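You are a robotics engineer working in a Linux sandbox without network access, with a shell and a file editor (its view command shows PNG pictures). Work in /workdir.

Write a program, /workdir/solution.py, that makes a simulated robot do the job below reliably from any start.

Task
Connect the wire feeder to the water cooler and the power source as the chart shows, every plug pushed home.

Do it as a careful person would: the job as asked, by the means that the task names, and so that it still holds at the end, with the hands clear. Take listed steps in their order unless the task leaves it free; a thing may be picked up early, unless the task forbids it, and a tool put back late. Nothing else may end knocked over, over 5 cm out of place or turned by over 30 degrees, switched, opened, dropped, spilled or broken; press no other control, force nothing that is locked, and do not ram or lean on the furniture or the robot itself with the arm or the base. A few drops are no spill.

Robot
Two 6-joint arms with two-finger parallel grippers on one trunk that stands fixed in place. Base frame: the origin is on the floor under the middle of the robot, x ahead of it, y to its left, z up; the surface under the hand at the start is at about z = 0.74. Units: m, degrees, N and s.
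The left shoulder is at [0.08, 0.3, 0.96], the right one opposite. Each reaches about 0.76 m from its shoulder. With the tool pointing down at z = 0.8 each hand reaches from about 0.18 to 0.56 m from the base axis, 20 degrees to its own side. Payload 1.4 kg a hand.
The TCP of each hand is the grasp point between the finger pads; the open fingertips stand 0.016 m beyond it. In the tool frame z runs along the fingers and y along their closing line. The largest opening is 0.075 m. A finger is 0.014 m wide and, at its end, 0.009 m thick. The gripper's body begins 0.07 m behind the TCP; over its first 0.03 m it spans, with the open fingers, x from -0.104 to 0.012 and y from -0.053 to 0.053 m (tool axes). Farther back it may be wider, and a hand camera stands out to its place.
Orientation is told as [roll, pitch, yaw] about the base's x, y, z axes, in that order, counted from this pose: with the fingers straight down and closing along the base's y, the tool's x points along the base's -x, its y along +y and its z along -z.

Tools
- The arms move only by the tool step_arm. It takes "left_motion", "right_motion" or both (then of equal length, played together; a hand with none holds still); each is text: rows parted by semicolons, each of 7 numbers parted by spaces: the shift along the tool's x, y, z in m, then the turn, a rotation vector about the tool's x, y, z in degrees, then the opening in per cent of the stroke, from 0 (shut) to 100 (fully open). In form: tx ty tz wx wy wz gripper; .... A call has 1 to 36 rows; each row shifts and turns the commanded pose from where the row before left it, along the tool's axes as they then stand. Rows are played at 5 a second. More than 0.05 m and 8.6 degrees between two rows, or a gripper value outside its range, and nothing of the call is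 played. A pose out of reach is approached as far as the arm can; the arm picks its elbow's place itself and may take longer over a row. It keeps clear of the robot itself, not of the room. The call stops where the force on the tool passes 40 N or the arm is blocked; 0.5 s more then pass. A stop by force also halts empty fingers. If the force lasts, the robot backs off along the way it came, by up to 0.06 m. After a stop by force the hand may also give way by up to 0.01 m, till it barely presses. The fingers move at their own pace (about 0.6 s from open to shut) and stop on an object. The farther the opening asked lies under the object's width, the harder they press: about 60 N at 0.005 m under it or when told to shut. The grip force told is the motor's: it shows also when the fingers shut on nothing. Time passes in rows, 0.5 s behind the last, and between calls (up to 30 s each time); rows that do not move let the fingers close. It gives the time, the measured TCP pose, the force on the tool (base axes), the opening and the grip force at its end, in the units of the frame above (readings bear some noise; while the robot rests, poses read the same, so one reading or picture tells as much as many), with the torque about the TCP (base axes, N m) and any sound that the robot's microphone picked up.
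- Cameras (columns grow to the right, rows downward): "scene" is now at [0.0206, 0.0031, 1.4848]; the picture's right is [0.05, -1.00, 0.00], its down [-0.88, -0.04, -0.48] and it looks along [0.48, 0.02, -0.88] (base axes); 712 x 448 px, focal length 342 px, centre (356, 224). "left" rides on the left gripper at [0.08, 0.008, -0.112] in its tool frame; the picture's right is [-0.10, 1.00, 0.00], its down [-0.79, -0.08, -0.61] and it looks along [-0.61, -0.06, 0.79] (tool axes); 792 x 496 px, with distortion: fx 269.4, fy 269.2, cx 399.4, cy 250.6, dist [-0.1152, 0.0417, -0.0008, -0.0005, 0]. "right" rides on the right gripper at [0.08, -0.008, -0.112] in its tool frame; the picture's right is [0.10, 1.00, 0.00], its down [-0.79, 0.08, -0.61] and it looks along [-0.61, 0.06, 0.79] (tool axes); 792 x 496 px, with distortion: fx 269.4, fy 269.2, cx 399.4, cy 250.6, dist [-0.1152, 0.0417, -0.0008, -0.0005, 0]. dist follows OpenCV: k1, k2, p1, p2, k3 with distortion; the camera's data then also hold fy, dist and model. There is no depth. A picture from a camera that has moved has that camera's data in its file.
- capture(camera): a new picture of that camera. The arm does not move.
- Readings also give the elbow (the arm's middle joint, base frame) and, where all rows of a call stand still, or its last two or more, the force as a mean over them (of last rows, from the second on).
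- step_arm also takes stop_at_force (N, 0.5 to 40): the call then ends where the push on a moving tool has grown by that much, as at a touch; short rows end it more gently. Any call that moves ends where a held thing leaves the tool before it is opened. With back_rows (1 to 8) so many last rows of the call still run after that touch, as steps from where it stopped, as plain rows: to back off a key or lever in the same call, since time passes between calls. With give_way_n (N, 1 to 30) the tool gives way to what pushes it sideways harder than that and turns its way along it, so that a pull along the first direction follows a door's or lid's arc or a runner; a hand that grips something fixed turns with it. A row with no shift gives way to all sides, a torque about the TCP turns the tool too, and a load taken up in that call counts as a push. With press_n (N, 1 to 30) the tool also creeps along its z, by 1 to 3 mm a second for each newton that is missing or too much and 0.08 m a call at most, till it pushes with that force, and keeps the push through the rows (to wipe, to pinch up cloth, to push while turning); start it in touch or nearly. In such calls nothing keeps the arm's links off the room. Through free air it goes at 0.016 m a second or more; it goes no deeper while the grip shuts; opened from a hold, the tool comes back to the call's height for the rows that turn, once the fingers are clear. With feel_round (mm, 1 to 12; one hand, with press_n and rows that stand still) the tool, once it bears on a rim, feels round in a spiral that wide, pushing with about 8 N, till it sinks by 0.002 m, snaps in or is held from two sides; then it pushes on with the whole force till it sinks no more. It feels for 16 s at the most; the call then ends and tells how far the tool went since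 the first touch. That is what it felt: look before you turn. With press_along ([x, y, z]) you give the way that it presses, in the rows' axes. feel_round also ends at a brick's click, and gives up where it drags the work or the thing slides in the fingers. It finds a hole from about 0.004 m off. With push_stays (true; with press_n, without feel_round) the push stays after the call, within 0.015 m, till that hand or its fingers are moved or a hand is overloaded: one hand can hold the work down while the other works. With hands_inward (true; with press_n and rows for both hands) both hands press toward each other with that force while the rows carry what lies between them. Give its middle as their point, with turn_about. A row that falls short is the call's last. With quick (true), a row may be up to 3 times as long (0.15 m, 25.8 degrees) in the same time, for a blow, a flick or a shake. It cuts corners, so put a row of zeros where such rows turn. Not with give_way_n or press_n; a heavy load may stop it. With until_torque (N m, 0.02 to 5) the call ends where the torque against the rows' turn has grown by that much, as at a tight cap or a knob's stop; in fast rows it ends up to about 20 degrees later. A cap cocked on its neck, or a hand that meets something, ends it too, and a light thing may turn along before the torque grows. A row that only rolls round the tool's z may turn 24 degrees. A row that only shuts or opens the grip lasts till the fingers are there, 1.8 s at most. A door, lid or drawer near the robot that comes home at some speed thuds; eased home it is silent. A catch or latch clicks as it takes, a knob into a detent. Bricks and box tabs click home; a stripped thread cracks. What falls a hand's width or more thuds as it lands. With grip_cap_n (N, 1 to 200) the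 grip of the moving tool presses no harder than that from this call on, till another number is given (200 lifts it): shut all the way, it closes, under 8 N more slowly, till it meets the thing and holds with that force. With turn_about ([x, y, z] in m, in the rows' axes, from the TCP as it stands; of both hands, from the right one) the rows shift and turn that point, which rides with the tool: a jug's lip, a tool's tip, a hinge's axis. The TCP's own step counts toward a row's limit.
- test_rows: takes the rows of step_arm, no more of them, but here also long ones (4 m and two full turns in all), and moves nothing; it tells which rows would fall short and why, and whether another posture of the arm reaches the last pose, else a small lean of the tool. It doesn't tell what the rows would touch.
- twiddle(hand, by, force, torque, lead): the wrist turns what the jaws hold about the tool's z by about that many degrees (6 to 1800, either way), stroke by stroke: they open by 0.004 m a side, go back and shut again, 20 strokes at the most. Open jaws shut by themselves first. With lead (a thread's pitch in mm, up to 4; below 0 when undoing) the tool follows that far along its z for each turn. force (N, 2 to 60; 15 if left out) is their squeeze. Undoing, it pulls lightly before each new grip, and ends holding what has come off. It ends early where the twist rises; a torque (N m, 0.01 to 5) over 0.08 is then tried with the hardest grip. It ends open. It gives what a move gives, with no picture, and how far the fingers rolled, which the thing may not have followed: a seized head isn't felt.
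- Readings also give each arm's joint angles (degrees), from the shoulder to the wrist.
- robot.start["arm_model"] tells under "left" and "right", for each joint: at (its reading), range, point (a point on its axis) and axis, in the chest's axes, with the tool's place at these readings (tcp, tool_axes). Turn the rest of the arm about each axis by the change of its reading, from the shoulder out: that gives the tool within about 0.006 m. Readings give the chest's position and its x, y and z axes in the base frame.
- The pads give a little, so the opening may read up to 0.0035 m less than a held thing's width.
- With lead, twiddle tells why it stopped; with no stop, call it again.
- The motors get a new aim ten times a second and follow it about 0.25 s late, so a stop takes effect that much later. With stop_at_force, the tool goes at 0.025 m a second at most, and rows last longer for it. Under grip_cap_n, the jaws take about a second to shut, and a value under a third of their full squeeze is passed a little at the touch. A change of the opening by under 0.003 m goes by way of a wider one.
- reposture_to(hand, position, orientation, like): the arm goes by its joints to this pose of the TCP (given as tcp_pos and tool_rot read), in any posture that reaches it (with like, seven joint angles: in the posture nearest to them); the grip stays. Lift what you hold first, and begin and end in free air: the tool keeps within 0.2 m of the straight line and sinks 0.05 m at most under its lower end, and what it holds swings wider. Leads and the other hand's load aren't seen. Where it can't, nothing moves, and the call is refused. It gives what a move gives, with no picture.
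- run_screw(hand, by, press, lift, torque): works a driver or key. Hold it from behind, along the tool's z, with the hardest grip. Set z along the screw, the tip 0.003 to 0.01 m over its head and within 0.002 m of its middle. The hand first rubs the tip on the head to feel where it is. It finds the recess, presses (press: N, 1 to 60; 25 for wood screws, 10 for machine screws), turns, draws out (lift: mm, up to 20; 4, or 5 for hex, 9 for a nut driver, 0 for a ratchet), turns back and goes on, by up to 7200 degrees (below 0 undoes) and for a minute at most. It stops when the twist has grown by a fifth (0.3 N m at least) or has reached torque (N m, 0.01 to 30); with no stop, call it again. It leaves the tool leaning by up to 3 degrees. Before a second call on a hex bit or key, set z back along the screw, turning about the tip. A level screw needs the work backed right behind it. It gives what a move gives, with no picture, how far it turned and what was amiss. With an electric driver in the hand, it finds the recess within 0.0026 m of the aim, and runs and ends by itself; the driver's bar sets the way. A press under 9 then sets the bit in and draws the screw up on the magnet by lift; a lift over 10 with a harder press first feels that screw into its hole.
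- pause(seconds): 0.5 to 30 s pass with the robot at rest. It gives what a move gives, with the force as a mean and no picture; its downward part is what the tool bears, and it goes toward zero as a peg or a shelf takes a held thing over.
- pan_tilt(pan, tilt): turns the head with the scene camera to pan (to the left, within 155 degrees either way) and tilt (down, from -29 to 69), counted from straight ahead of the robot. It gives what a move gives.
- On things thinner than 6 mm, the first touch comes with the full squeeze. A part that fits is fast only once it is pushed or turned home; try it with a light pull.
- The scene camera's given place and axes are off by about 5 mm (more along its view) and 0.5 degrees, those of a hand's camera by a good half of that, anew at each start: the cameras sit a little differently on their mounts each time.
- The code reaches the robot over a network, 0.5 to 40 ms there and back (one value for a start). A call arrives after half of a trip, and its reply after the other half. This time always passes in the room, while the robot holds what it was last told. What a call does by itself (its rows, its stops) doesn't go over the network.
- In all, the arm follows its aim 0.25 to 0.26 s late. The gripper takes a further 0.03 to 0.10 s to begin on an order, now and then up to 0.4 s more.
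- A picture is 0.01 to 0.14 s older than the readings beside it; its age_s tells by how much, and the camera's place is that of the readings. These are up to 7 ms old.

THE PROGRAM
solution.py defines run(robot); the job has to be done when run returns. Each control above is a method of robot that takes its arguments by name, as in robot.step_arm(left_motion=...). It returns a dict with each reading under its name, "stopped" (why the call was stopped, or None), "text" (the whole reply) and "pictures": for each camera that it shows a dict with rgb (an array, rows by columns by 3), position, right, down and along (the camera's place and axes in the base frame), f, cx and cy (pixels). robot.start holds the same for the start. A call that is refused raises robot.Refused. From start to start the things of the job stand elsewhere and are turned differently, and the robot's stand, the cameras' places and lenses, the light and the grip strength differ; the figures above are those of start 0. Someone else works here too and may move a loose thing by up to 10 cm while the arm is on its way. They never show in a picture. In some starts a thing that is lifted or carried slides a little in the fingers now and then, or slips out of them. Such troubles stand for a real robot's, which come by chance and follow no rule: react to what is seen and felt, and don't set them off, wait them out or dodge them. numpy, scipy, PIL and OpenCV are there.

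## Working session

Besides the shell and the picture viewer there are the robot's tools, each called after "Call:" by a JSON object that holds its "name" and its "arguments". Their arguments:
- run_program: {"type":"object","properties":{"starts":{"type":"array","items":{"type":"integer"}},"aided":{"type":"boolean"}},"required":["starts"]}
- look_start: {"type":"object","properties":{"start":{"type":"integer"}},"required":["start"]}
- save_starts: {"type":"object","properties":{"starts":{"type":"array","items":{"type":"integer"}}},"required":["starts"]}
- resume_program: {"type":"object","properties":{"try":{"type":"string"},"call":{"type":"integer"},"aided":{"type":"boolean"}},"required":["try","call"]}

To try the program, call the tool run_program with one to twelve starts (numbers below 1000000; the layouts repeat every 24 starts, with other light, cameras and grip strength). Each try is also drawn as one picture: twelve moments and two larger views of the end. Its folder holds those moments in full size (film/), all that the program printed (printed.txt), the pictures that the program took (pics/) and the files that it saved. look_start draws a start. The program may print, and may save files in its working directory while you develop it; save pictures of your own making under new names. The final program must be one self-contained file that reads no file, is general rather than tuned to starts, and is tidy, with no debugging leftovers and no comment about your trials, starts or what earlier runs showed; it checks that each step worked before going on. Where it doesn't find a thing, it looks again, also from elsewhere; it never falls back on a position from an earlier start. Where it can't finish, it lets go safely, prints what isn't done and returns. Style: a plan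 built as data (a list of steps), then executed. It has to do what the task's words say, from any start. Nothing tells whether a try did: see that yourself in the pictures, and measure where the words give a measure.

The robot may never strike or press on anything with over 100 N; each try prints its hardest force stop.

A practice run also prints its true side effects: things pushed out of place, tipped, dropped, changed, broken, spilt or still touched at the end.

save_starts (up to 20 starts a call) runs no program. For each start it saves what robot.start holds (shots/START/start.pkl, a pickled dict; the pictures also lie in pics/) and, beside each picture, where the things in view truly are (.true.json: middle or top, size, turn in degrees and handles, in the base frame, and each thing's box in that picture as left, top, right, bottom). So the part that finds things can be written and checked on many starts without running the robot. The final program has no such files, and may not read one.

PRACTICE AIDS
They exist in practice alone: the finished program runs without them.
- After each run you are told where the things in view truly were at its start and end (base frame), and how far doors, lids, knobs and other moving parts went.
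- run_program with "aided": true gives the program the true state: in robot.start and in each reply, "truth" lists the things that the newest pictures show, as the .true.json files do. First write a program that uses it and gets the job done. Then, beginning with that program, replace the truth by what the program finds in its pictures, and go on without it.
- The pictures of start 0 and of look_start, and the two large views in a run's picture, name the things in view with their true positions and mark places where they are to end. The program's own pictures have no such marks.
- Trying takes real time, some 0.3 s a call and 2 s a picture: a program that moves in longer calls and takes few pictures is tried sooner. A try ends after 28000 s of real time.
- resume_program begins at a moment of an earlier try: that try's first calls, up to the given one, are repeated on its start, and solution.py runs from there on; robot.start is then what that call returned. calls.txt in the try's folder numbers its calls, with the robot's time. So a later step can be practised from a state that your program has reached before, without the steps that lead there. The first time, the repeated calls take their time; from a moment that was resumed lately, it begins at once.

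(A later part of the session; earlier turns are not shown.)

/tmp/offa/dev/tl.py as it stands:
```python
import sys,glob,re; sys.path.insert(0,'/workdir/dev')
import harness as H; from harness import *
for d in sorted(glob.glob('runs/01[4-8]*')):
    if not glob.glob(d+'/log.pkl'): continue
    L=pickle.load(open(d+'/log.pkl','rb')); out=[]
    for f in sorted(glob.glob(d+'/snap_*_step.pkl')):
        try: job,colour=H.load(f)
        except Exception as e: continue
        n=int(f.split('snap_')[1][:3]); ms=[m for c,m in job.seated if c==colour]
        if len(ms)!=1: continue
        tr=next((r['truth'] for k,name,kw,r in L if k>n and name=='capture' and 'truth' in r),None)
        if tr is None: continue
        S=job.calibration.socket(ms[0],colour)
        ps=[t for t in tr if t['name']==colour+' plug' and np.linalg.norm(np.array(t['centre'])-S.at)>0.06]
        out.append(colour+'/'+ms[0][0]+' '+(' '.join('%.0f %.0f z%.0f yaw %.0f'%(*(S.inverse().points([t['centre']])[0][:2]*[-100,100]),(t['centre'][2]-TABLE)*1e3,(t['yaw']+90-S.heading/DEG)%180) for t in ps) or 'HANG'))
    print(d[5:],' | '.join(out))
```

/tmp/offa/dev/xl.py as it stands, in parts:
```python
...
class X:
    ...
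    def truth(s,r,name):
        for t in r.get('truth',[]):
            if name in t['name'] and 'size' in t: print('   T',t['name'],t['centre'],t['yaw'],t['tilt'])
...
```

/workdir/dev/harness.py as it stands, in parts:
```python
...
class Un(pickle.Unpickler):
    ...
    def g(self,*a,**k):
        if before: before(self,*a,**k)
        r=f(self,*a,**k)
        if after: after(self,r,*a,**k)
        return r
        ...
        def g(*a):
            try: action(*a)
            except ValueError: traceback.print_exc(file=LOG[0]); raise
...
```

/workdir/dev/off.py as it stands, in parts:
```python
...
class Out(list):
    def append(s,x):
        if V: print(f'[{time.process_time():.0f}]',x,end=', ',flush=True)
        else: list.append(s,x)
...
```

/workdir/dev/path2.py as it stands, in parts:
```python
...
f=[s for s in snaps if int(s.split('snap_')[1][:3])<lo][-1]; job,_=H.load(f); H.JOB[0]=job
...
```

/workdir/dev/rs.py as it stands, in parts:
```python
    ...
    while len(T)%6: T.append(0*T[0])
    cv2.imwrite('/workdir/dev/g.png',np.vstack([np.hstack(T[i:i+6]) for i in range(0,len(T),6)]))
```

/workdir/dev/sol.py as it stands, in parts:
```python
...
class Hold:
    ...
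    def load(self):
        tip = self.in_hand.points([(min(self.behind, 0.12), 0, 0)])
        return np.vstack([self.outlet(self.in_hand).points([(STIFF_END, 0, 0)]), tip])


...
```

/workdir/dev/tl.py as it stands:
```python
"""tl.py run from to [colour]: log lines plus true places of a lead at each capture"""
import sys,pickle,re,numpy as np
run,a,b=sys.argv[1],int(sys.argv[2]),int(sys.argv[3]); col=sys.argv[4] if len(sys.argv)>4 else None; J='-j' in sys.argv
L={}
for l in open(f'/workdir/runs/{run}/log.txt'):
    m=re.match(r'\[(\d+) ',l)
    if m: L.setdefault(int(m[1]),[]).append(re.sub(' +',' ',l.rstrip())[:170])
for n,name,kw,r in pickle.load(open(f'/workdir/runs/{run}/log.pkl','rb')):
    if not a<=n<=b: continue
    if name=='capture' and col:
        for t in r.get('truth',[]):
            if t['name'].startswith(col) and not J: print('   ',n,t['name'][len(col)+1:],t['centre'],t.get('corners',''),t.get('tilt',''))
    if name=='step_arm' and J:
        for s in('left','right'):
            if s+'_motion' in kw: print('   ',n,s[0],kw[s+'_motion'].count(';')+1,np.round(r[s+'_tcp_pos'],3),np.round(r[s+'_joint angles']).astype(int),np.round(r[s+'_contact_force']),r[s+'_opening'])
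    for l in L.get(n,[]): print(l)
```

```bash
cd /workdir; cat src/p4_leads.py | sed -n 235,330p; cd dev; cat path2.py | head -30; cat off.py | head -70
```

```text
            heading = heading + bend
            step = level(x + SPINE_STEP * np.cos(heading), y + SPINE_STEP * np.sin(heading), height, heading)
            shown = self.shows(lead.look, step.points([(-0.006, 0, 0), (0, 0.002, 0), (0, -0.002, 0)])).mean(1)
            spill = self.spill(lead.look, step.points([(0, side, 0), (0, -side, 0)])).max(1)
            shown = np.where(shown > 0, shown * (1 - 0.9 * spill), np.maximum(shown, -0.5))
            marks = marks[parent] + shown - 2 * bend ** 2 - 2 * (bend - last_bend) ** 2
            paths = np.concatenate([paths[parent], np.column_stack([step.at[:, :2], heading, bend, shown])[:, None]], 1)
            order = np.argsort(-marks)
            cells = np.rint(paths[order, -1, :3] / [0.003, 0.003, 8 * DEG])
            keep = order[np.sort(np.unique(cells, axis=0, return_index=True)[1])[:120]]
            paths, marks = paths[keep], marks[keep]
        x, y, heading, _, shown = paths[0, 1:].T
        return level(x, y, height, heading), shown

    def sighting(self, lead, plug, match):
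        """A plug in view with the cable behind it."""
        rear = plug @ level(-lead.length, 0, 0, np.pi)
        cable, shown = self.trace(lead, rear, CABLE_LENGTH)
        on_plug = np.arange(lead.pin + 0.014, lead.length - 0.004, 0.008)
        spine = level(*np.vstack([plug.at - on_plug[:, None] * plug.ahead, cable.at]).T,
                      np.r_[np.full(len(on_plug), plug.heading), cable.heading + np.pi])
        behind = np.r_[on_plug, lead.length + SPINE_STEP * np.arange(1, len(shown) + 1)]
        return Sighting(plug, match, spine, behind, np.r_[np.ones(len(on_plug)), shown] > 0.3, self)

    def ends(self, lead):
        """The sightings of this lead's plugs, the most credible first."""
        if lead.look not in self.found:
            ends = [self.sighting(lead, plug, match) for plug, match in self.plugs(lead) if match > PLUG_MATCH]
            self.found[lead.look] = sorted((end for end in ends if end.credit > PLUG_MATCH - 0.1), key=lambda end: -end.credit)
        return list(self.found[lead.look])

    def crossing(self, upper, lower):
        """The points where one lead lies on another."""
        over, under = (np.vstack([np.zeros((0, 3))] + [end.course for end in self.ends(lead)[:2]]) for lead in (upper, lower))
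        points = over[(distances(over[:, :2], under[:, :2]) < 0.004).any(1)]
        on_top = len(points) and (self.shows(upper.look, points) - self.shows(lower.look, points)).sum() > 0
        return points if on_top else points[:0]

    def lost_ends(self, lead):
        """Where a cable in view passes out of sight, each taken as an end with its plug just beyond."""
        spots = self.spots(lead.look, TABLE + lead.cable_radius, lead.cable_radius, 300)
        if len(spots) < 10:
            return []
        index, heading = grid(np.arange(len(spots)), np.arange(18) * np.pi / 18).T
        seeds = level(*spots[index.astype(int)].T, heading)
        shown = self.shows(lead.look, seeds.points(grid(np.arange(-0.03, 0.031, 0.006), (-0.011, 0, 0.011), [0])))
        seed = seeds[np.argmax(shown.reshape(len(index), -1, 3).mean(1) @ [-0.5, 1, -0.5])]
        ends = []
        for way in (0, np.pi):
            cable, shown = self.trace(lead, seed @ level(0, 0, 0, way), CABLE_LENGTH)
            last = np.argmax(np.cumsum(shown - 0.15))
            end = self.sighting(lead, cable[last] @ level(lead.length + 0.01, 0, 0, 0), 0.0)
            end.shown &= end.behind > lead.length
            if end.shown.sum() > 6:
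                ends.append(end)
        return ends

    def ends_or_lost(self, lead):
        """Up to two ends of a lead: those with a plug in view, and failing them those that pass out of sight."""
        ends = self.ends(lead)
        if len(ends) < 2:
            ends += [lost for lost in self.lost_ends(lead) if all(np.linalg.norm(lost.plug.at - end.plug.at) > 0.2 for end in ends)]
        return ends[:2]

    def plug_near(self, lead, plug):
        """The plug that lies about where it is expected, and its match."""
        middle = level(lead.length / 2, 0, 0, 0)
        return fit_plug(self, lead, lambda x: plug @ middle.inverse() @ level(x[:, 0], x[:, 1], 0, x[:, 2]) @ middle,
                        np.array([0.006, 0.006, 4 * DEG]), 0.01)

    def cable_near(self, lead, pose):
        """The stretch of cable that lies nearest to where it is expected, and how well it shows."""
        along = np.linspace(-0.025, 0.025, 9)

        def pose_at(x):
            return pose @ level(0, x[:, 0], 0, x[:, 1])

        def score(x):
            stretch = pose_at(x)
            on = self.shows(lead.look, stretch.points(grid(along, np.array([-0.7, 0, 0.7]) * lead.cable_radius, [0])))
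            beside = self.spill(lead.look, stretch.points(grid(along, np.array([-2, 2]) * lead.cable_radius, [0])))
            return on.mean(1) - beside.mean(1) - 4 * np.abs(x[:, 0])

        x, shown = climb(score, grid(np.arange(-0.03, 0.031, 0.002), np.arange(-24, 25, 8) * DEG), [0.001, 3 * DEG], 4)
        return pose_at(x[None])[0], shown

    def clutter(self, lead, poses, places):
        """From 0 to 1: how much of other leads lies at these places (ahead, aside) about the poses."""
        points = poses.points(np.concatenate([places, np.zeros_like(places[..., :1])], -1))
        points[..., 2] = TABLE + 0.006
        looks = {other.look for other in LEADS.values()} - {lead.look}
        return np.minimum(3 * np.max([self.shows(look, points) for look in looks], 0).clip(0).mean(-1), 1)


"""path2.py run from to [step]: TCP along commanded rows (feeder frame) and joints"""
import sys,glob,pickle; sys.path.insert(0,'/workdir/dev')
import harness as H; from sol import *
run,lo,hi=sys.argv[1],int(sys.argv[2]),int(sys.argv[3]); d='/workdir/runs/'+run
L=pickle.load(open(d+'/log.pkl','rb')); snaps=sorted(glob.glob(d+'/snap_*'))
f=[s for s in snaps if int(s.split('snap_')[1][:3])<lo][-1]; job,_=H.load(f); H.JOB[0]=job
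def pose(r,s): return Pose(np.array(r[s+'_tcp_pos'],float),Rotation.from_euler('xyz',r[s+'_tool_rot'],degrees=True).as_matrix()@np.diag([-1.,1,-1]))
last=None; k=int(sys.argv[4]) if len(sys.argv)>4 else 1
for n,name,kw,r in L:
    if lo<=n<=hi and name=='step_arm':
        for s in SIDES:
            if s+'_motion' in kw:
                p=pose(last,s); out=[]
                for row in kw[s+'_motion'].split(';'):
                    v=np.array(row.split(),float); p=p.nudged(np.r_[v[:3],v[3:6]*DEG]); t=job.calibration.true_tool(s,p)
                    out.append(H.fr(t).split('@')[0]+f' h{(t.at[2]-TABLE)*100:.0f}'+(' '+str(np.round(backward(s,p)/DEG).astype(int)) if '-j' in sys.argv else ''))
                print(n,s,' | '.join(out[::k]))
    if 'left_tcp_pos' in r: last=r
"""offline: the whole job with ideal arms and a follow-the-leader rope. off.py [-v] starts"""
import sys; sys.path.insert(0,'/workdir/dev')
from e1 import *
import sol, harness as H, pickle, time, re
V='-v' in sys.argv; HO='-h' in sys.argv
STEP=0.01
class FB:
    def __init__(s,W): s.W=W; s.im={}; s.found={}
    def plugs(s,lead):
        c=[k for k in LEADS if LEADS[k] is lead][0]; return [(s.W.plug(c,e),0.7) for e in (0,1) if (c,e) not in s.W.fixed]
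    def sighting(s,lead,plug,match):
        c=[k for k in LEADS if LEADS[k] is lead][0]; r=s.W.rope[c]
        if np.linalg.norm(r[0]-plug.at[:2])>0.01: r=r[::-1]
        on=np.arange(lead.pin+0.014,lead.length-0.004,0.008); behind=np.r_[on,lead.length+SPINE_STEP*np.arange(1,37)]
        S=np.arange(len(r))*STEP; f=lambda b:np.stack([np.interp(b,S,r[:,0]),np.interp(b,S,r[:,1])],-1)
        p=f(behind); d=f(behind-0.01)-f(behind+0.01)
        p[:len(on)]=plug.at[:2]-on[:,None]*plug.ahead[:2]; d[:len(on)]=plug.ahead[:2]
        return Sighting(plug,match,level(p[:,0],p[:,1],TABLE+np.where(behind<lead.length,lead.radius,lead.cable_radius),np.arctan2(d[:,1],d[:,0])),behind,np.ones(len(behind),bool),s)
    def lost_ends(s,lead): return []
    def shows(s,look,points):
        if look not in s.im:
            im=-np.ones((1000,1000),np.float32)
            for c in LEADS:
                if LEADS[c].look==look: cv2.polylines(im,[np.rint(s.W.rope[c]*500+[200,500]).astype(np.int32)],False,1.0,5)
            s.im[look]=im
        return sample(s.im[look],points[...,:2]*500+[200,500])
    clutter=Bench.clutter; ends=Bench.ends; ends_or_lost=Bench.ends_or_lost
class World:
    def __init__(s,n,job):
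        T={}
        for cam in('scene','left','right'):
            for t in truth(n,cam): T[(t['name'],tuple(np.round(t.get('centre',[0]),2)))]=t
        F=job.calibration.panel('feeder'); s.rope={}; s.fixed={}
        for c,l in LEADS.items():
            ps=sorted([np.array(k[1][:2]) for k in T if k[0]==c+' plug'],key=lambda p:-p@F.axes[:2,1])
            if len(ps)<2: ps=[ps[0]+0.52*F.axes[:2,1],ps[0]]
            m=(ps[0]+ps[-1])/2; d=unit(ps[-1]-ps[0]); N=round((CABLE_LENGTH+2*l.length)/STEP)+1
            s.rope[c]=m+(np.arange(N)-(N-1)/2)[:,None]*STEP*d
    def fine(s,c): r=s.rope[c]; return np.vstack([r,(r[1:]+r[:-1])/2])
    def plug(s,c,e):
        r=s.rope[c][::1-2*e]; d=r[0]-r[6]; return level(*r[0],TABLE+LEADS[c].radius,np.arctan2(d[1],d[0]))
    def drag(s,c,e,spine,behind):
        r=s.rope[c][::1-2*e]; k=max(round(behind/STEP)+3,9)
        r[:k]=spine.at[:2]+(behind-np.arange(k)*STEP)[:,None]*unit(spine.ahead[:2])
        if (c,1-e) in s.fixed:
            a,b=r[k-1].copy(),r[-9].copy(); ta=unit(r[k-1]-r[k-2]); tb=unit(r[-8]-r[-9]); t=np.linspace(0,1,len(r)-9-k+2)[:,None]; L=len(t)*STEP*1.1
            r[k-1:-8]=(2*t**3-3*t**2+1)*a+(t**3-2*t**2+t)*L*ta+(3*t**2-2*t**3)*b+(t**3-t**2)*L*tb
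        else:
            for i in range(k,len(r)): r[i]=r[i-1]+STEP*unit(unit(r[i]-r[i-1])+0.15*unit(r[i-1]-r[i-2]))
class Out(list):
    def append(s,x):
        if V: print(f'[{time.process_time():.0f}]',x,end=', ',flush=True)
        else: list.append(s,x)
def run(n):
    class R: Refused=Exception
    r=R(); r.start=pickle.load(open(f'/workdir/shots/{n}/start.pkl','rb')); job=Job(r); H.JOB[0]=job; job.arms=list(SIDES)
    job.look('scene',r.start['pictures']['scene']); st=true_state(n); job.calibration.state[:9]=np.where(st!=0,st,job.calibration.state[:9]); W=World(n,job); out=Out(); B=job.body; rows=[0]
    for s in SIDES: B.read[s]=forward(s,PARKED)
    def play(paths,**k):
        if HO and len(paths)==2 and len(job.holds)==2:
            import hk
            x=None; o={s:[] for s in SIDES}
            for i,poses in enumerate(zip(*paths.values())):
                T={s:job.calibration.true_tool(s,p) for s,p in zip(paths,poses)}
                p,x=hk.rod(*[job.holds[s].outlet(T[s]@job.holds[s].in_hand) for s in SIDES],job.cable,x)
                for s,pp in zip(SIDES,(p,p[::-1])):
                    q=hk.passing(job.holds[s],T[s],pp)
                    if q and i%2==0: o[s].append('%d,%d'%q)
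            for s in SIDES:
                if o[s]: print('\n      ',s[0],*o[s],end=' ')
```

```bash
cd /workdir/dev; python3 tl.py 039_start67 351 385 -j | cut -c1-150 | grep -v '|'; python3 tl.py 039_start72 225 300 | cut -c1-150 | grep -v '|\|fit 1'; grep -A2 'push Rp' ../runs/039_start72/log.txt | grep -E 'tips|push' | cut -c1-700
```

```text
    351 l 15 [0.374 0.299 1.206] [  0 -15   0  78  62  91   0] [-1. -0. -2.] 0.0313
[351 590s] == blue real 1465
[352 590s] hold L -3/+48@77 s28 l20 r-15 m5 match 0.56
    353 l 17 [0.514 0.573 0.832] [-33  45   0  78  29  94  47] [-3. -1.  0.] 0.0313
[354 601s] look left False drift [0. 0. 0.] [0. 0. 0.] [ 0.3 0.7 1.1 1.7 0.4 -1.4]
[354 601s] aimed [-0. 0.7] 0.1
    355 l 3 [0.522 0.577 0.8  ] [-33  50   0  77  25  95  48] [-2. -2.  0.] 0.0313
    356 l 8 [0.532 0.582 0.77 ] [-33  56   0  73  24  94  48] [-6. -2.  8.] 0.0314
    357 l 2 [0.532 0.582 0.769] [-33  56   0  73  24  94  48] [1. 1. 6.] 0.016
[357 607s] shut 0.016 F [0.7 1. 5.8] tool err [1. 1.1 1.9] [-0.3 0.3 0.1]
    358 l 3 [0.513 0.57  0.824] [-33  46   0  80  28  94  48] [ 5.  3. -5.] 0.016
[358 608s] hoist L
[358 608s] carry L 13/+26@59 h53 r-60
    359 l 27 [0.408 0.423 1.123] [-34  -7   0  93  50  68  51] [-0.  0.  0.] 0.0
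[359 615s] !! Setback: a move was stopped in row 19 (left hand): the held thing left the tool; the commanded pose is now the measured one
[359 615s] !! The blue lead has slipped, and the left hand gives it up.
    360 l 2 [0.408 0.423 1.123] [-34  -7   0  93  50  68  51] [ 0. -1.  0.] 0.015
    361 l 12 [0.374 0.3   1.207] [  0 -15   0  78  62  90   0] [0. 1. 0.] 0.015
[362 619s] hold L 26/+25@-135 s28 flip l0 r0 m13 match 0.54
    363 l 11 [0.243 0.327 0.823] [-15  -2   0 144  34  90  32] [-1. -0.  1.] 0.0309
[364 627s] aimed [ 0. -0.7] 0.5
    365 l 3 [0.246 0.328 0.794] [-16   6   0 146  26  90  33] [ 0. -1.  1.] 0.0309
    366 l 8 [0.251 0.332 0.756] [-17  15   0 148  14  90  32] [-1. -1.  4.] 0.0309
    367 l 2 [0.251 0.332 0.756] [-17  15   0 148  14  90  32] [-0. -0.  1.] 0.0162
[367 633s] shut 0.0162 F [-0.2 -0.4 1.4] tool err [ 1.5 0.4 -0.5] [0.2 0. 0.1]
    368 l 3 [0.246 0.323 0.822] [-15  -1   0 145  34  90  33] [ 0.  1. -1.] 0.0162
[368 634s] hoist L
[368 634s] carry L 25/-10@-106 h53 r105
    369 l 31 [ 0.259 -0.002  1.282] [ 76 -24   0 128 -44 149  69] [ 0.  1. -3.] 0.016
[369 644s] carry L 5/-18@14 h61 dip-20 r-105
[369 644s] !! Setback: there is no clear way
[369 644s] hoist L
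[369 644s] carry L 4/-14@29 h61 dip-20 r-120
[369 644s] !! Setback: there is no clear way
[369 644s] hoist L
[369 644s] carry L 6/-14@29 h61 dip-20 r-120
[369 644s] !! Setback: there is no clear way
[369 644s] hoist L
[369 644s] carry L 5/-6@44 h58 r-120
[369 644s] !! Setback: there is no clear way
[369 644s] down L
[370 644s] carry L 23/-11@-151 h46 dip-40 r45
    371 l 27 [ 0.288 -0.018  1.217] [32  2  0 77 61 42 98] [-1.  0. -2.] 0.016
[371 683s] carry L 13/+12@74 h44 dip-40 r-45
    372 l 36 [0.314 0.144 1.03 ] [ 37   1   0  92  71  95 -20] [ 2. -2.  2.] 0.016
    373 l 23 [0.371 0.198 1.193] [ 46 -12   0  93  62 137 -90] [ 0. -1.  0.] 0.016
[373 696s] carry L 15/+21@74 h38 dip-40 r-30
    374 l 7 [0.358 0.294 1.133] [ 30 -20   0 108  62 131 -95] [-0.  0. -3.] 0.016
[374 698s] carry L 22/+43@103 h7
    375 l 25 [0.283 0.526 0.829] [ -38   14    0  126   37   90 -112] [ 0. -0.  0.] 0.016
    376 l 3 [0.287 0.522 0.799] [ -37   18    0  129   30   90 -112] [-0. -0.  0.] 0.016
    377 l 8 [0.289 0.519 0.777] [ -36   22    0  130   24   91 -110] [1. 0. 3.] 0.016
    378 l 2 [0.288 0.52  0.777] [ -36   22    0  130   25   91 -110] [-1. -1.  0.] 0.031
    379 l 3 [0.284 0.526 0.826] [ -38   15    0  126   37   90 -112] [-0. -1. -2.] 0.031
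    380 l 13 [0.37  0.3   1.206] [  0 -16   0  79  62  90   0] [-1. -0. -3.] 0.031
[381 713s] hold L 19/+35@129 s44 l0 r0 m12 match 0.59
    382 l 20 [0.328 0.437 0.826] [-35  13   0 127  37  90  96] [-2. -1. -0.] 0.031
[383 722s] look left False drift [ 0. 0. -0.] [0. 0. 0.] [ 0.3 0.7 1.1 1.7 0.4 -1.4]
[383 722s] aimed [-0.1 2.5] 1.3
    384 l 3 [0.323 0.444 0.798] [-37  17   0 130  30  90  96] [ 0. -1.  2.] 0.031
    385 l 8 [0.319 0.446 0.762] [-38  24   0 133  21  89  95] [-2.  0. 12.] 0.031
[243 500s] tips rim -0.9 [0.1 0.3 1.2:(1.3 0.7 1.7 5N) =0.1] [0.9 2.1 -1.3:(4.3 2.4 -0.7 4N)(6.8 2.8 -1.1 8N)(8.0 3.2 -1.2 11N)(8.4 3.3 -1.4 11N)(9.8 
[246 506s] carry R 14/-29@-17 h12
[248 509s] rise -1.6/-2 est 88
[250 510s] push Rp roll -5 held [-0. 0. -1.7]
[284 562s] !! Setback: the plug did not find the socket
[284 562s] tips rim -0.6 [0.9 -0.2 0.4:(2.1 0.1 0.2 8N)(3.0 -0.5 -0.1 12N) =-0.2] [1.5 -0.3 -1.3:(2.4 -1.1 -1.2 8N)(3.3 -1.5 -1.1 12N) =0.0] [1.0 0.7 
[285 563s] carry R 14/-29@-17 h12
[287 564s] rise 10.0/13 est 104
[287 564s] !! Setback: the plug has slid in the fingers
[287 564s] unplug
[287 564s] carry R 24/-38@-81 h7
[294 576s] shut 0.0224
[298 580s] tips pull:(11.8 -2.2 0.1 -6N)(9.9 -4.0 -0.7 -11N)(5.7 -3.4 -2.2 -11N)(-33.3 2.2 -33.2 -1N)
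[299 581s] letgo R
[299 581s] carry R 21/-22@-46 h42 r45 L 20/+14@44 h42 r-45
[300 584s] carry L 15/-17@-1 h64 dip-50 r-30 R 23/-18@-76 h21 dip75
[140 325s] push Rp roll 0 held [-0.7  0.   2.4] 
[158 347s]    tips  rim -4.3 [1.1 -0.6 0.5:(0.5 -2.0 1.3 4N)(3.1 -2.2 1.4 5N)(5.6 -2.3 1.2 5N)(7.0 -2.7 0.8 8N)(7.4 -2.8 0.7 10N)(9.5 -3.0 1.2 13N)(13.6 -2.8 2.1 12N) =11.9]
[250 510s] push Rp roll -5 held [-0.   0.  -1.7] 
[284 562s]    tips  rim -0.6 [0.9 -0.2 0.4:(2.1 0.1 0.2 8N)(3.0 -0.5 -0.1 12N) =-0.2] [1.5 -0.3 -1.3:(2.4 -1.1 -1.2 8N)(3.3 -1.5 -1.1 12N) =0.0] [1.0 0.7 3.0:(2.0 0.2 2.1 8N) =0.5] [1.4 -1.9 3.4:(1.8 -1.5 2.4 7N) =0.4] [1.4 2.1 0.9:(1.8 1.8 0.3 8N) =0.3] [1.0 0.9 -3.4:(2.8 0.2 -4.1 10N)(4.7 -2.5 -5.8 10N) =1.4] [0.2 -0.4 -3.3:(2.8 -0.7 -2.9 8N)(3.1 -1.5 -4.5 7N)(4.4 -2.4 -5.4 10N) =1.1]
[362 676s] push Rp roll -5 held [-1.3  0.   8.5] 
[397 729s]    tips  rim 8.9 [1.0 0.2 0.5:(11.4 -0.1 0.4 9N) =0.4] [0.8 0.2 -1.0:(11.4 -0.4 -1.5 8N) =0.4] [0.7 -0.9 3.5:(10.9 -1.3 2.9 5N) =-0.1] [1.4 -1.8 0.0:(11.7 -2.1 -1.3 6N)(13.1 -2.3 -1.8 14N) =0.3] [1.4 -0.4 -3.1:(11.9 -0.9 -3.6 9N)(12.9 -1.5 -4.0 12N) =0.1] [0.9 2.3 2.5:(11.2 1.4 2.2 8N) =0.2] [0.7 2.4 -0.4:(11.1 1.6 -0.9 10N) =0.1]
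[495 892s] push Rp roll -5 held [-0.4  0.  -1.6] 
[542 962s]    tips  rim -1.2 [1.5 0.7 0.9:(1.8 -0.2 1.5 7N)(2.7 -0.2 1.2 14N) =0.0] [1.2 -1.5 -1.0:(2.0 -1.6 -0.5 8N)(3.1 -1.5 -0.9 11N) =0.4] [0.5 0.7 -1.3:(1.7 0.6 -0.2 7N)(3.2 -0.4 -1.0 11N) =0.5] [1.4 -1.3 3.0:(1.4 -1.7 2.4 7N) =0.6] [1.0 -0.5 -3.5:(2.4 -1.3 -3.5 7N)(3.9 -2.1 -4.2 10N) =1.2] [0.9 -2.6 -3.9:(2.3 -2.5 -3.8 7N)(4.1 -2.2 -4.6 14N) =1.4] [1.2 -1.0 -5.0:(3.0 -1.5 -4.8 8N)(4.4 -2.2 -5.7 7N)(8.3 -2.3 -5.1 15N)(9.3 -2.6 -5.6 17N)(9.8 -2.7 -6.1 20N)(10.7 -2.7 -5.8 23N)(12.6 -2.9 -6.6 21N)(13.5 -3.2 -7.0 24N) =4.2] pull:(7.6 -1.0 -9.2 1N)(5.6 0.8 -9.2 -7N)(2.7 1.1 -10.7 -10N)(-33.4 -10.3 -42.2 -1N)
[608 1054s] push Rp roll -5 held [-1.  -0.  -1.6] 
[633 1088s]    tips  rim 1.2 [0.8 -0.4 1.1:(3.9 -0.2 1.2 9N) =0.6] [1.2 0.3 -1.4:(6.1 -0.7 -1.1 5N)(9.5 -1.4 -1.8 9N)(11.2 -1.7 -2.6 13N)(11.3 -2.1 -3.3 13N)(12.7 -2.3 -3.6 19N)(13.6 -2.6 -3.8 21N)(14.6 -2.8 -3.7 26N)(18.3 -2.7 -1.1 20N) =7.8]
```

```bash
cd /workdir/dev; python3 tl.py 039_start70 22 40 -j | cut -c1-110 | grep -v '|\|!!'; python3 path2.py 039_start70 24 24 3; python3 path2.py 039_start72 32 33 4; cat > pc.py <<'E'
"""pc.py run:call|run:fNN ... -> g.png"""
import cv2,numpy as np,glob,sys,pickle
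def pic(run,n):
    run=glob.glob('/workdir/runs/'+run.replace('_','_start'))[0]
    if n[0]=='f': return cv2.imread(glob.glob(f'{run}/film/{n[1:]}_*')[0])
    caps=[c for c,name,kw,r in pickle.load(open(f'{run}/log.pkl','rb')) if name=='capture']
    return cv2.imread(sorted(glob.glob(f'{run}/pics/*.png'),key=lambda f:int(f.split('/')[-1].split('_')[0]))[3:][caps.index(int(n))])
T=[cv2.resize(pic(*a.split(':')),(712,446)) for a in sys.argv[1:]]
if len(T)%2: T.append(0*T[0])
cv2.imwrite('/workdir/dev/g.png',np.vstack([np.hstack(T[i:i+2]) for i in range(0,len(T),2)]))
E
python3 pc.py 039_70:11 039_70:28 039_72:25 039_72:f02
```

```text
    22 r 2 [0.383 0.019 0.765] [ 50  52   0  80  44  90 -65] [1. 1. 7.] 0.0094
[22 66s] shut 0.0094 F [0.7 0.9 6.6] tool err [0.8 5.4 3.9] [1.3 0.9 0.5]
    23 r 3 [0.379 0.008 0.819] [ 48  45   0  78  53  87 -67] [ 1.  0. -3.] 0.0094
[23 67s] hoist R
[23 67s] carry R 16/-5@-55 h54 dip-20 r75
    24 r 25 [0.269 0.009 1.112] [ 72  -2   0  89  60 112 -76] [-0.  4. -5.] 0.0095
[24 73s] hoist R
[24 73s] carry R 13/-20@-40 h52 r60
    25 r 13 [ 0.231 -0.035  1.113] [ 66 -14   0  94  67  92 -80] [ 0.  5. -6.] 0.0094
[25 77s] hoist R
[25 77s] carry R 15/-12@-40 h54 dip-20 r60
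    26 r 13 [ 0.212 -0.037  1.113] [ 68 -13   0  92  72  89 -80] [ 0.  4. -8.] 0.0094
    27 r 2 [ 0.224 -0.038  1.121] [ 68 -14   0  92  70  93 -81] [-1.  0. -2.] 0.0247
    28 r 20 [ 0.373 -0.3    1.211] [  0 -16   0  78  62  90   0] [-1.  1. -1.] 0.0247
[29 85s] hold R 7/-19@-60 s118 flip l-20 r0 m7 match 0.54
    30 r 19 [ 0.389 -0.139  0.822] [ 40  33   0 104  44 107 -74] [-2. -2.  0.] 0.0231
[31 93s] aimed [ 0.1 -1.6] 4.2
    32 r 4 [ 0.386 -0.135  0.793] [ 42  35   0 109  36 108 -78] [ 0. -0.  1.] 0.0231
    33 r 8 [ 0.382 -0.13   0.757] [ 42  41   0 110  30 108 -77] [-2. -2.  3.] 0.0231
    34 r 2 [ 0.383 -0.129  0.756] [ 42  41   0 109  30 108 -77] [-1. -0.  4.] 0.0094
[34 99s] shut 0.0094 F [-1.3 -0.1 3.6] tool err [1. 1.6 0.1] [ 0.1 0.5 -0.2]
    35 r 3 [ 0.383 -0.14   0.818] [ 41  31   0 109  41 107 -79] [-2.  0. -2.] 0.0094
[35 100s] hoist R
[35 100s] carry R 11/-1@-10 h59 dip-20 r120
    36 r 36 [0.366 0.074 1.117] [  54   -5    0  120   -9   84 -100] [-2. -2. -2.] 0.0094
[36 110s] hoist R
[36 110s] carry R 11/-5@-40 h57 r90
    37 r 13 [0.314 0.017 1.144] [ 65 -13   0 108  27 110 -95] [-0. -0. -2.] 0.0094
[37 114s] hoist R
[37 114s] carry R 8/-1@-10 h57 r90
    38 r 13 [0.317 0.004 1.137] [ 56 -14   0 104  38  90 -97] [ 0.  0. -2.] 0.0094
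    39 r 2 [0.323 0.01  1.151] [ 56 -14   0 104  34  91 -97] [ 0.  0. -1.] 0.0245
    40 r 20 [ 0.373 -0.301  1.207] [ -1 -16   0  80  61  89   1] [-0. -0. -1.] 0.0245
24 right 8/-6 h9 | 10/-6 h15 | 11/-6 h21 | 12/-6 h27 | 13/-6 h33 | 14/-6 h39 | 15/-6 h45 | 16/-6 h51 | 17/-6 h55
32 left 25/+23 h9 | 22/+20 h12 | 19/+17 h14 | 16/+14 h17 | 13/+12 h20 | 10/+9 h23 | 9/+6 h26 | 9/+3 h29 | 9/+1 h33
33 left 11/-2 h37 | 12/-5 h42 | 13/-7 h47 | 15/-9 h51 | 17/-11 h55 | 20/-12 h59 | 23/-12 h64 | 26/-12 h68Traceback (most recent call last):
  File "/workdir/dev/pc.py", line 8, in <module>
    T=[cv2.resize(pic(*a.split(':')),(712,446)) for a in sys.argv[1:]]
                  ~~~^^^^^^^^^^^^^^^
  File "/workdir/dev/pc.py", line 7, in pic
    return cv2.imread(sorted(glob.glob(f'{run}/pics/*.png'),key=lambda f:int(f.split('/')[-1].split('_')[0]))[3:][caps.index(int(n))])
                                                                                                                  ~~~~~~~~~~^^^^^^^^
ValueError: 28 is not in list
```

View /workdir/dev/g.png

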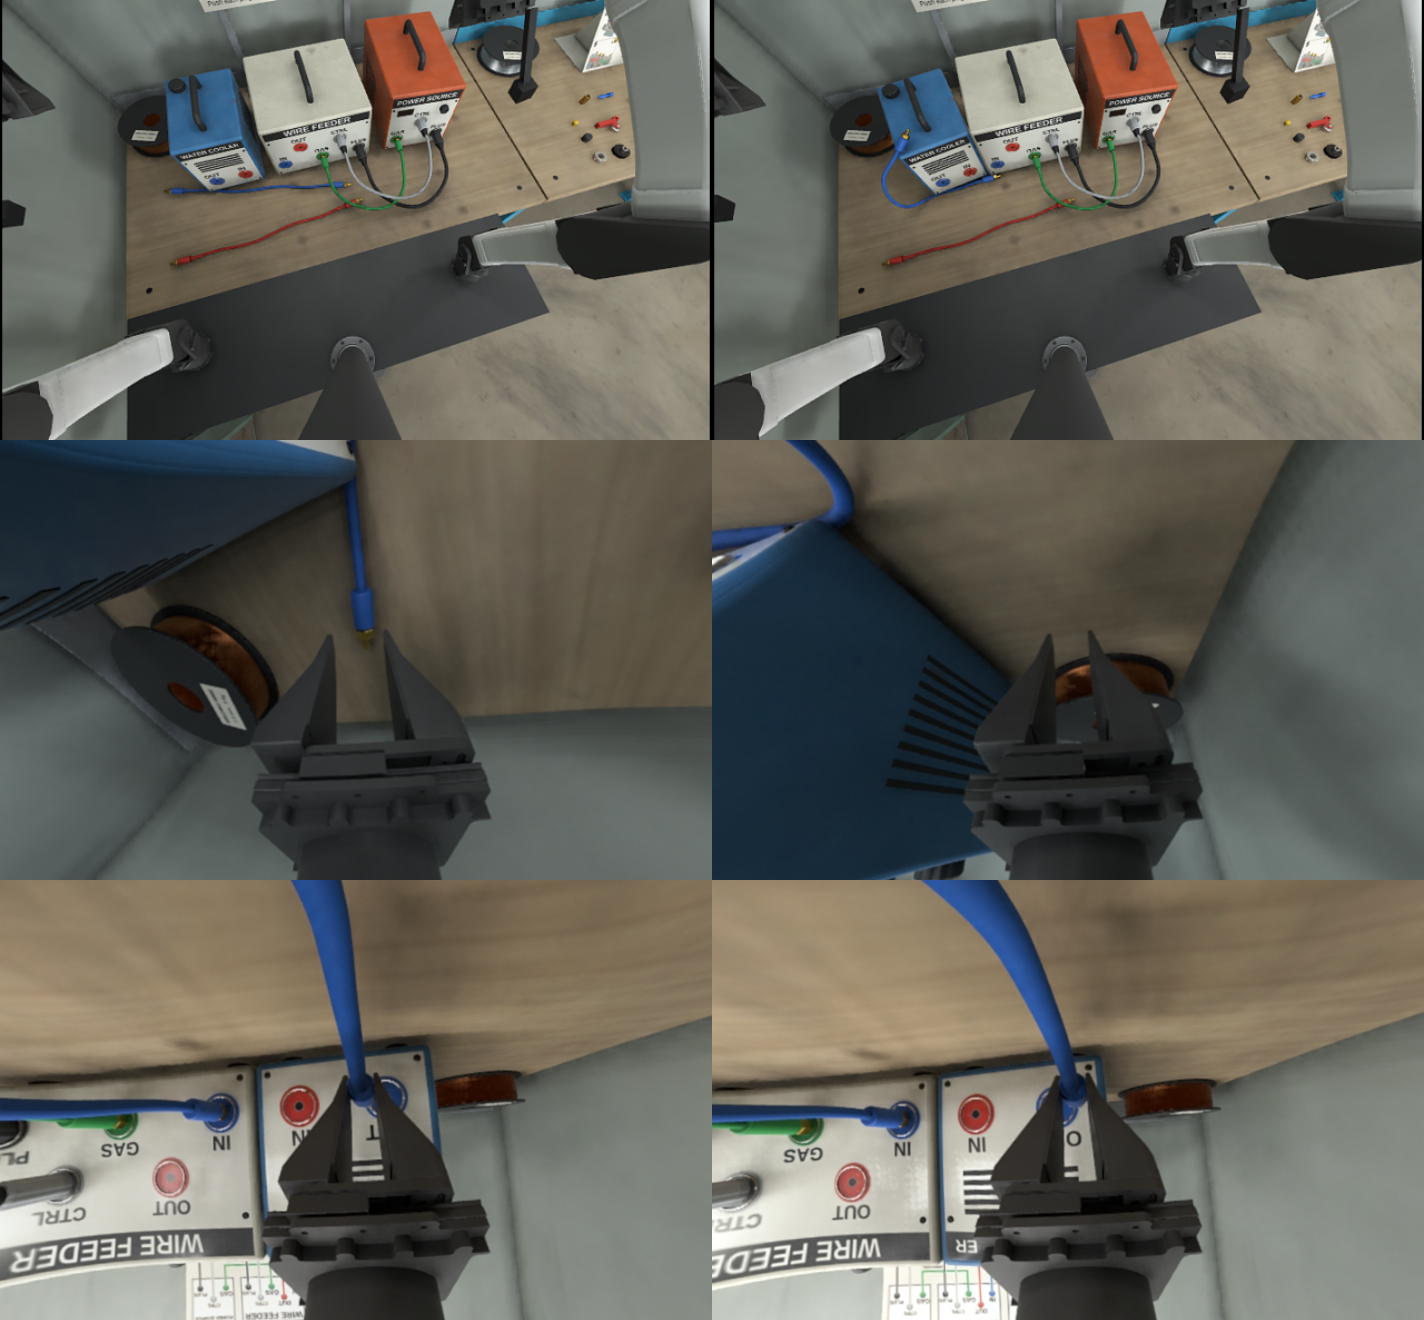

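```bash
cd /workdir/dev; python3 pc.py 039_70:11 039_70:29 039_72:25 039_72:f02 && python3 - <<'E'
import sys,pickle,json,glob,numpy as np
sys.path.insert(0,'/workdir/dev')
from e1 import *
for n in range(24):
    T={}
    try:
        for cam in('scene','left','right'):
            for t in truth(n,cam): T[(t['name'],tuple(np.round(t.get('centre',[0]),3)))]=t
    except Exception as e: print(n,'?'); continue
    out=[f"{k[0].split()[0]}({k[1][0]:.2f},{k[1][1]:+.2f})" for k in T if k[0].endswith('plug') and k[1][0]<0.26]
    nb=len({tuple(np.round(k[1],2)) for k in T if k[0]=='black plug'})
    print(n,nb,*out)
E
```

```text
0 2 grey(0.24,+0.12) grey(0.25,-0.38) black(0.18,+0.28) black(0.17,-0.25)
1 2 black(0.24,+0.26) black(0.23,-0.26)
2 2 black(0.24,-0.38)
3 2 red(0.26,-0.25) black(0.23,+0.12) black(0.24,-0.40)
4 2
5 2 black(0.25,+0.13) black(0.25,-0.40)
6 2 black(0.24,+0.26) black(0.25,-0.27)
7 2
8 2
9 2 black(0.25,+0.13) black(0.25,-0.39)
10 2
11 2
12 1 blue(0.06,+0.56) red(0.15,+0.44) grey(0.21,+0.29)
13 2
14 2 grey(0.24,+0.17) grey(0.22,-0.33) black(0.26,+0.28)
15 2
16 2
17 2 black(0.23,+0.18) black(0.24,-0.34)
18 2 black(0.25,+0.22) black(0.24,-0.30)
19 2 black(0.23,-0.16)
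20 2 black(0.23,+0.19) black(0.23,-0.33)
21 2
22 2 grey(0.16,-0.33) black(0.14,+0.32)
23 2
```

View /workdir/dev/g.png

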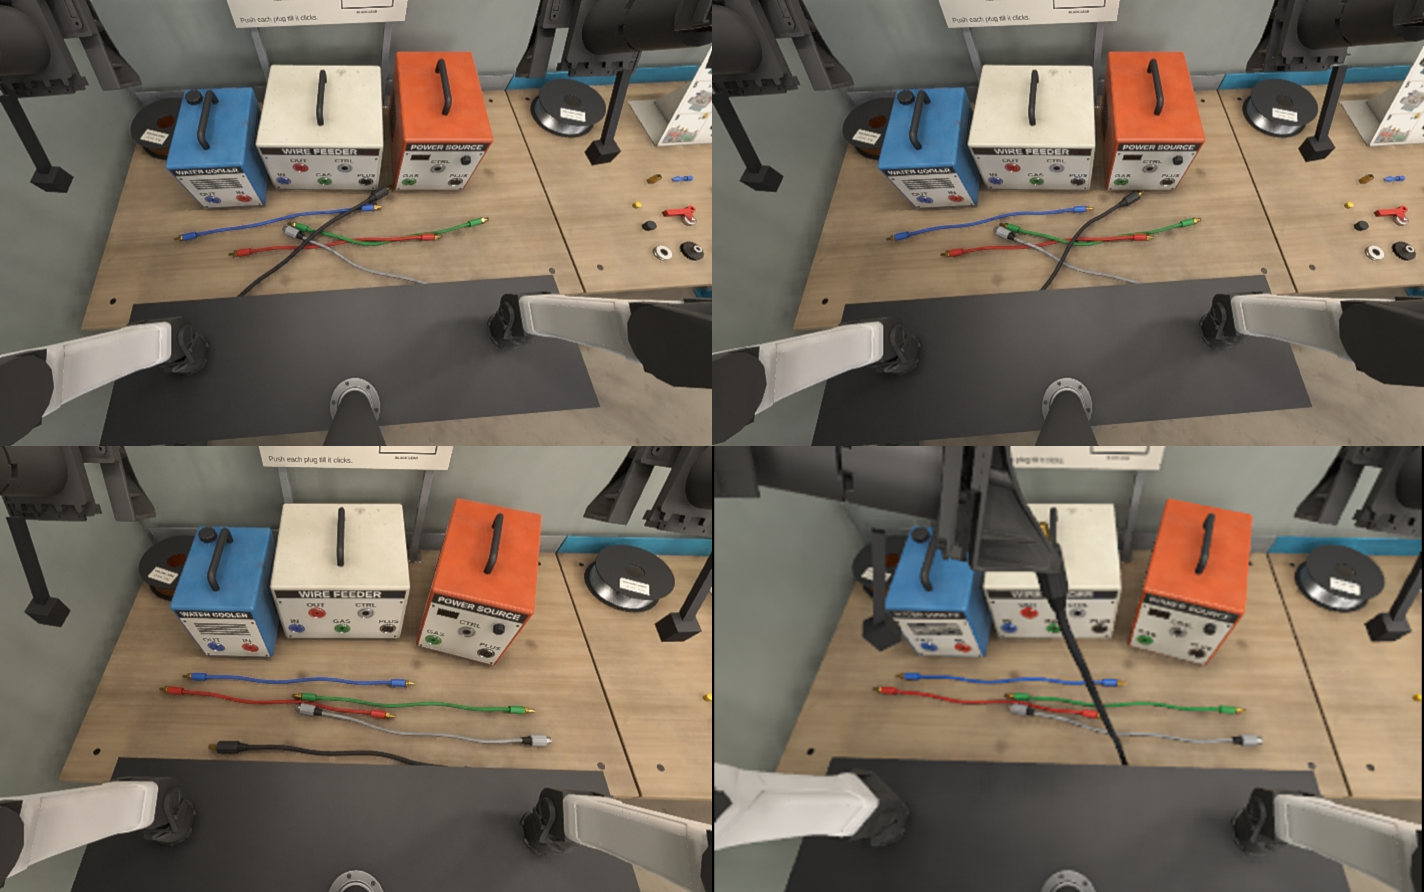

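```bash
cd /workdir; cp -r src old/src20; grep -n -A42 '^def fit_edges' src/p2_view.py; grep -n -A14 '^def climb' src/p2_view.py; sed -n 70,120p dev/off.py | cut -c1-220
```

```text
171:def fit_edges(view, edges_at, information, x, spans, hidden=None):
172-    """Finds the x that lays the model edges_at(x) on the picture's edges; x's prior is about zero.
173-
174-    Returns x, the information on it, and the numbers of edge points that match and that are in view.
175-    """
176-    for span in spans:
177-        uv, normal, usable = edge_normals(view, edges_at(x))
178-        if hidden is not None:
179-            usable &= sample(hidden, uv) == 0
180-        offsets = np.arange(-span - 1, span + 1.01, 0.5)
181-        profile = sample(view.shade, uv[:, None] + normal[:, None] * offsets[:, None])
182-        rise, offsets = profile[:, 2:] - profile[:, :-2], offsets[2:-2]
183-        peak = np.argmax(rise[:, 1:-1] * np.exp(-0.5 * (offsets / span) ** 2), 1)
184-        before, top, after = (rise[np.arange(len(uv)), peak + k] for k in range(3))
185-        found = usable & (top > 0.04) & (top >= before) & (top >= after)
186-        shift = offsets[peak] + 0.25 * (before - after) / np.minimum(before - 2 * top + after, -1e-6)
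187-
188-        def misfit(at):
189-            return (((view.pixels(edges_at(at)[:, 0])[0] - uv) * normal).sum(1) - shift)[found]
190-
191-        error = misfit(x)
192-        slope = np.stack([(misfit(x + 1e-5 * e) - error) / 1e-5 for e in np.eye(len(x))], 1)
193-        for _ in range(4):
194-            weight = 0.5 / (1 + (error / (0.4 * span)) ** 2) ** 2
195-            total = information + slope.T @ (slope * weight[:, None])
196-            step = np.linalg.solve(total, -slope.T @ (weight * error) - information @ x)
197-            x, error = x + step, error + slope @ step
198-    return x, total, int((np.abs(error) < 0.9).sum()), int(usable.sum())
199-
200-
143:def climb(score, starts, spread, rounds=7, keep=12, brood=25):
144-    """Searches for the highest score, from many starts and then ever closer round the best."""
145-    crowd = np.atleast_2d(starts)
146-    for shrink in 0.65 ** np.arange(rounds):
147-        best = crowd[np.argsort(-score(crowd))[:keep]]
148-        young = np.repeat(best, brood * keep // len(best), 0)
149-        crowd = np.vstack([best, young + shrink * RANDOM.normal(size=young.shape) * spread])
150-    marks = score(crowd)
151-    return crowd[np.argmax(marks)], marks.max()
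152-
153-
154-def outline(corners, step):
155-    """Points along a line through the corners, each with a second one a little farther on."""
156-    points = []
157-    for a, b in zip(corners[:-1], corners[1:]):
                if o[s]: print('\n      ',s[0],*o[s],end=' ')
        for poses in zip(*paths.values()):
            rows[0]+=1
            for s,p in zip(paths,poses): B.read[s]=B.aim[s]=p
    B.play=play; cur=[None]
    def grip(s,o): B.grip[s]=o; B.opening[s]=o or 2*cur[0].radius-0.002
    B.set_grip=grip
    co=job.close_on
    def close(h,p): cur[0]=h; co(h,p); W.rope[h.colour]=W.rope[h.colour]*0+[2,2]+np.arange(len(W.rope[h.colour]))[:,None]*[0.01,0]
    job.close_on=close
    job.look=lambda *a,**k:None; job.watch_hanging=lambda s,l,p:p; job.view=lambda s:None; sol.Sight=lambda v:None; sol.held_plug=lambda v,l,p:p
    sol.fit_hanging=lambda sights,lead,plug,doubt:(plug,plug@level(-lead.length,0,0,0),0.7)
    job.bench=lambda cam:FB(W)
    def aim(h): out.append(H.hs(h).split(' match')[0] if V else H.hs(h)[:2]); return h
    job.aim_again=aim
    def push(p,strokes): job.glide(p.side,p.tool_at(job.holds[p.side].lead.pin*INWARD/MM)); out.append('IN')
    Push.run=push
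    go=job.go
    def go2(goals,**k):
        r0=rows[0]; t=time.process_time()
        try: go(goals)
        finally:
            if V and set(goals)&set(job.holds): out.append('>'+' '.join(H.ts(s,t) for s,t in goals.items())+f' #{rows[0]-r0}')
    job.go=go2
    pd=job.put_down
    def pd2(h):
        out.append('down'); pd(h); sp=job.tool(h.side)@h.in_hand; r=W.rope[h.colour]
        r[:]=sp.at[:2]+(h.behind-np.arange(len(r))*STEP)[:,None]*sp.ahead[:2]
    job.put_down=pd2
    for name in ('hoist','let_go','take_hanging'):
        def mk(name,f):
            def g(h): out.append(name[:4]); f(h)
            return g
        setattr(job,name,mk(name,getattr(job,name)))
    sol.MOVES=8; sol.print=lambda *a:out.append('!!'+a[0][-30:])
    t=time.process_time()
    for a,*d in [s for s in make_plan()[1:10] if s[0]!="uncover"][:2 if HO else 6]:
        out.append(('\n  ' if V else '| ')+d[0])
        getattr(job,a)(*d)
    print(n,len(job.seated),f'{time.process_time()-t:.0f}s rows {rows[0]}',(', ' if V else ' ').join(out),flush=True)
for n in sys.argv[1:]:
    if n[0]!='-': run(int(n))
```

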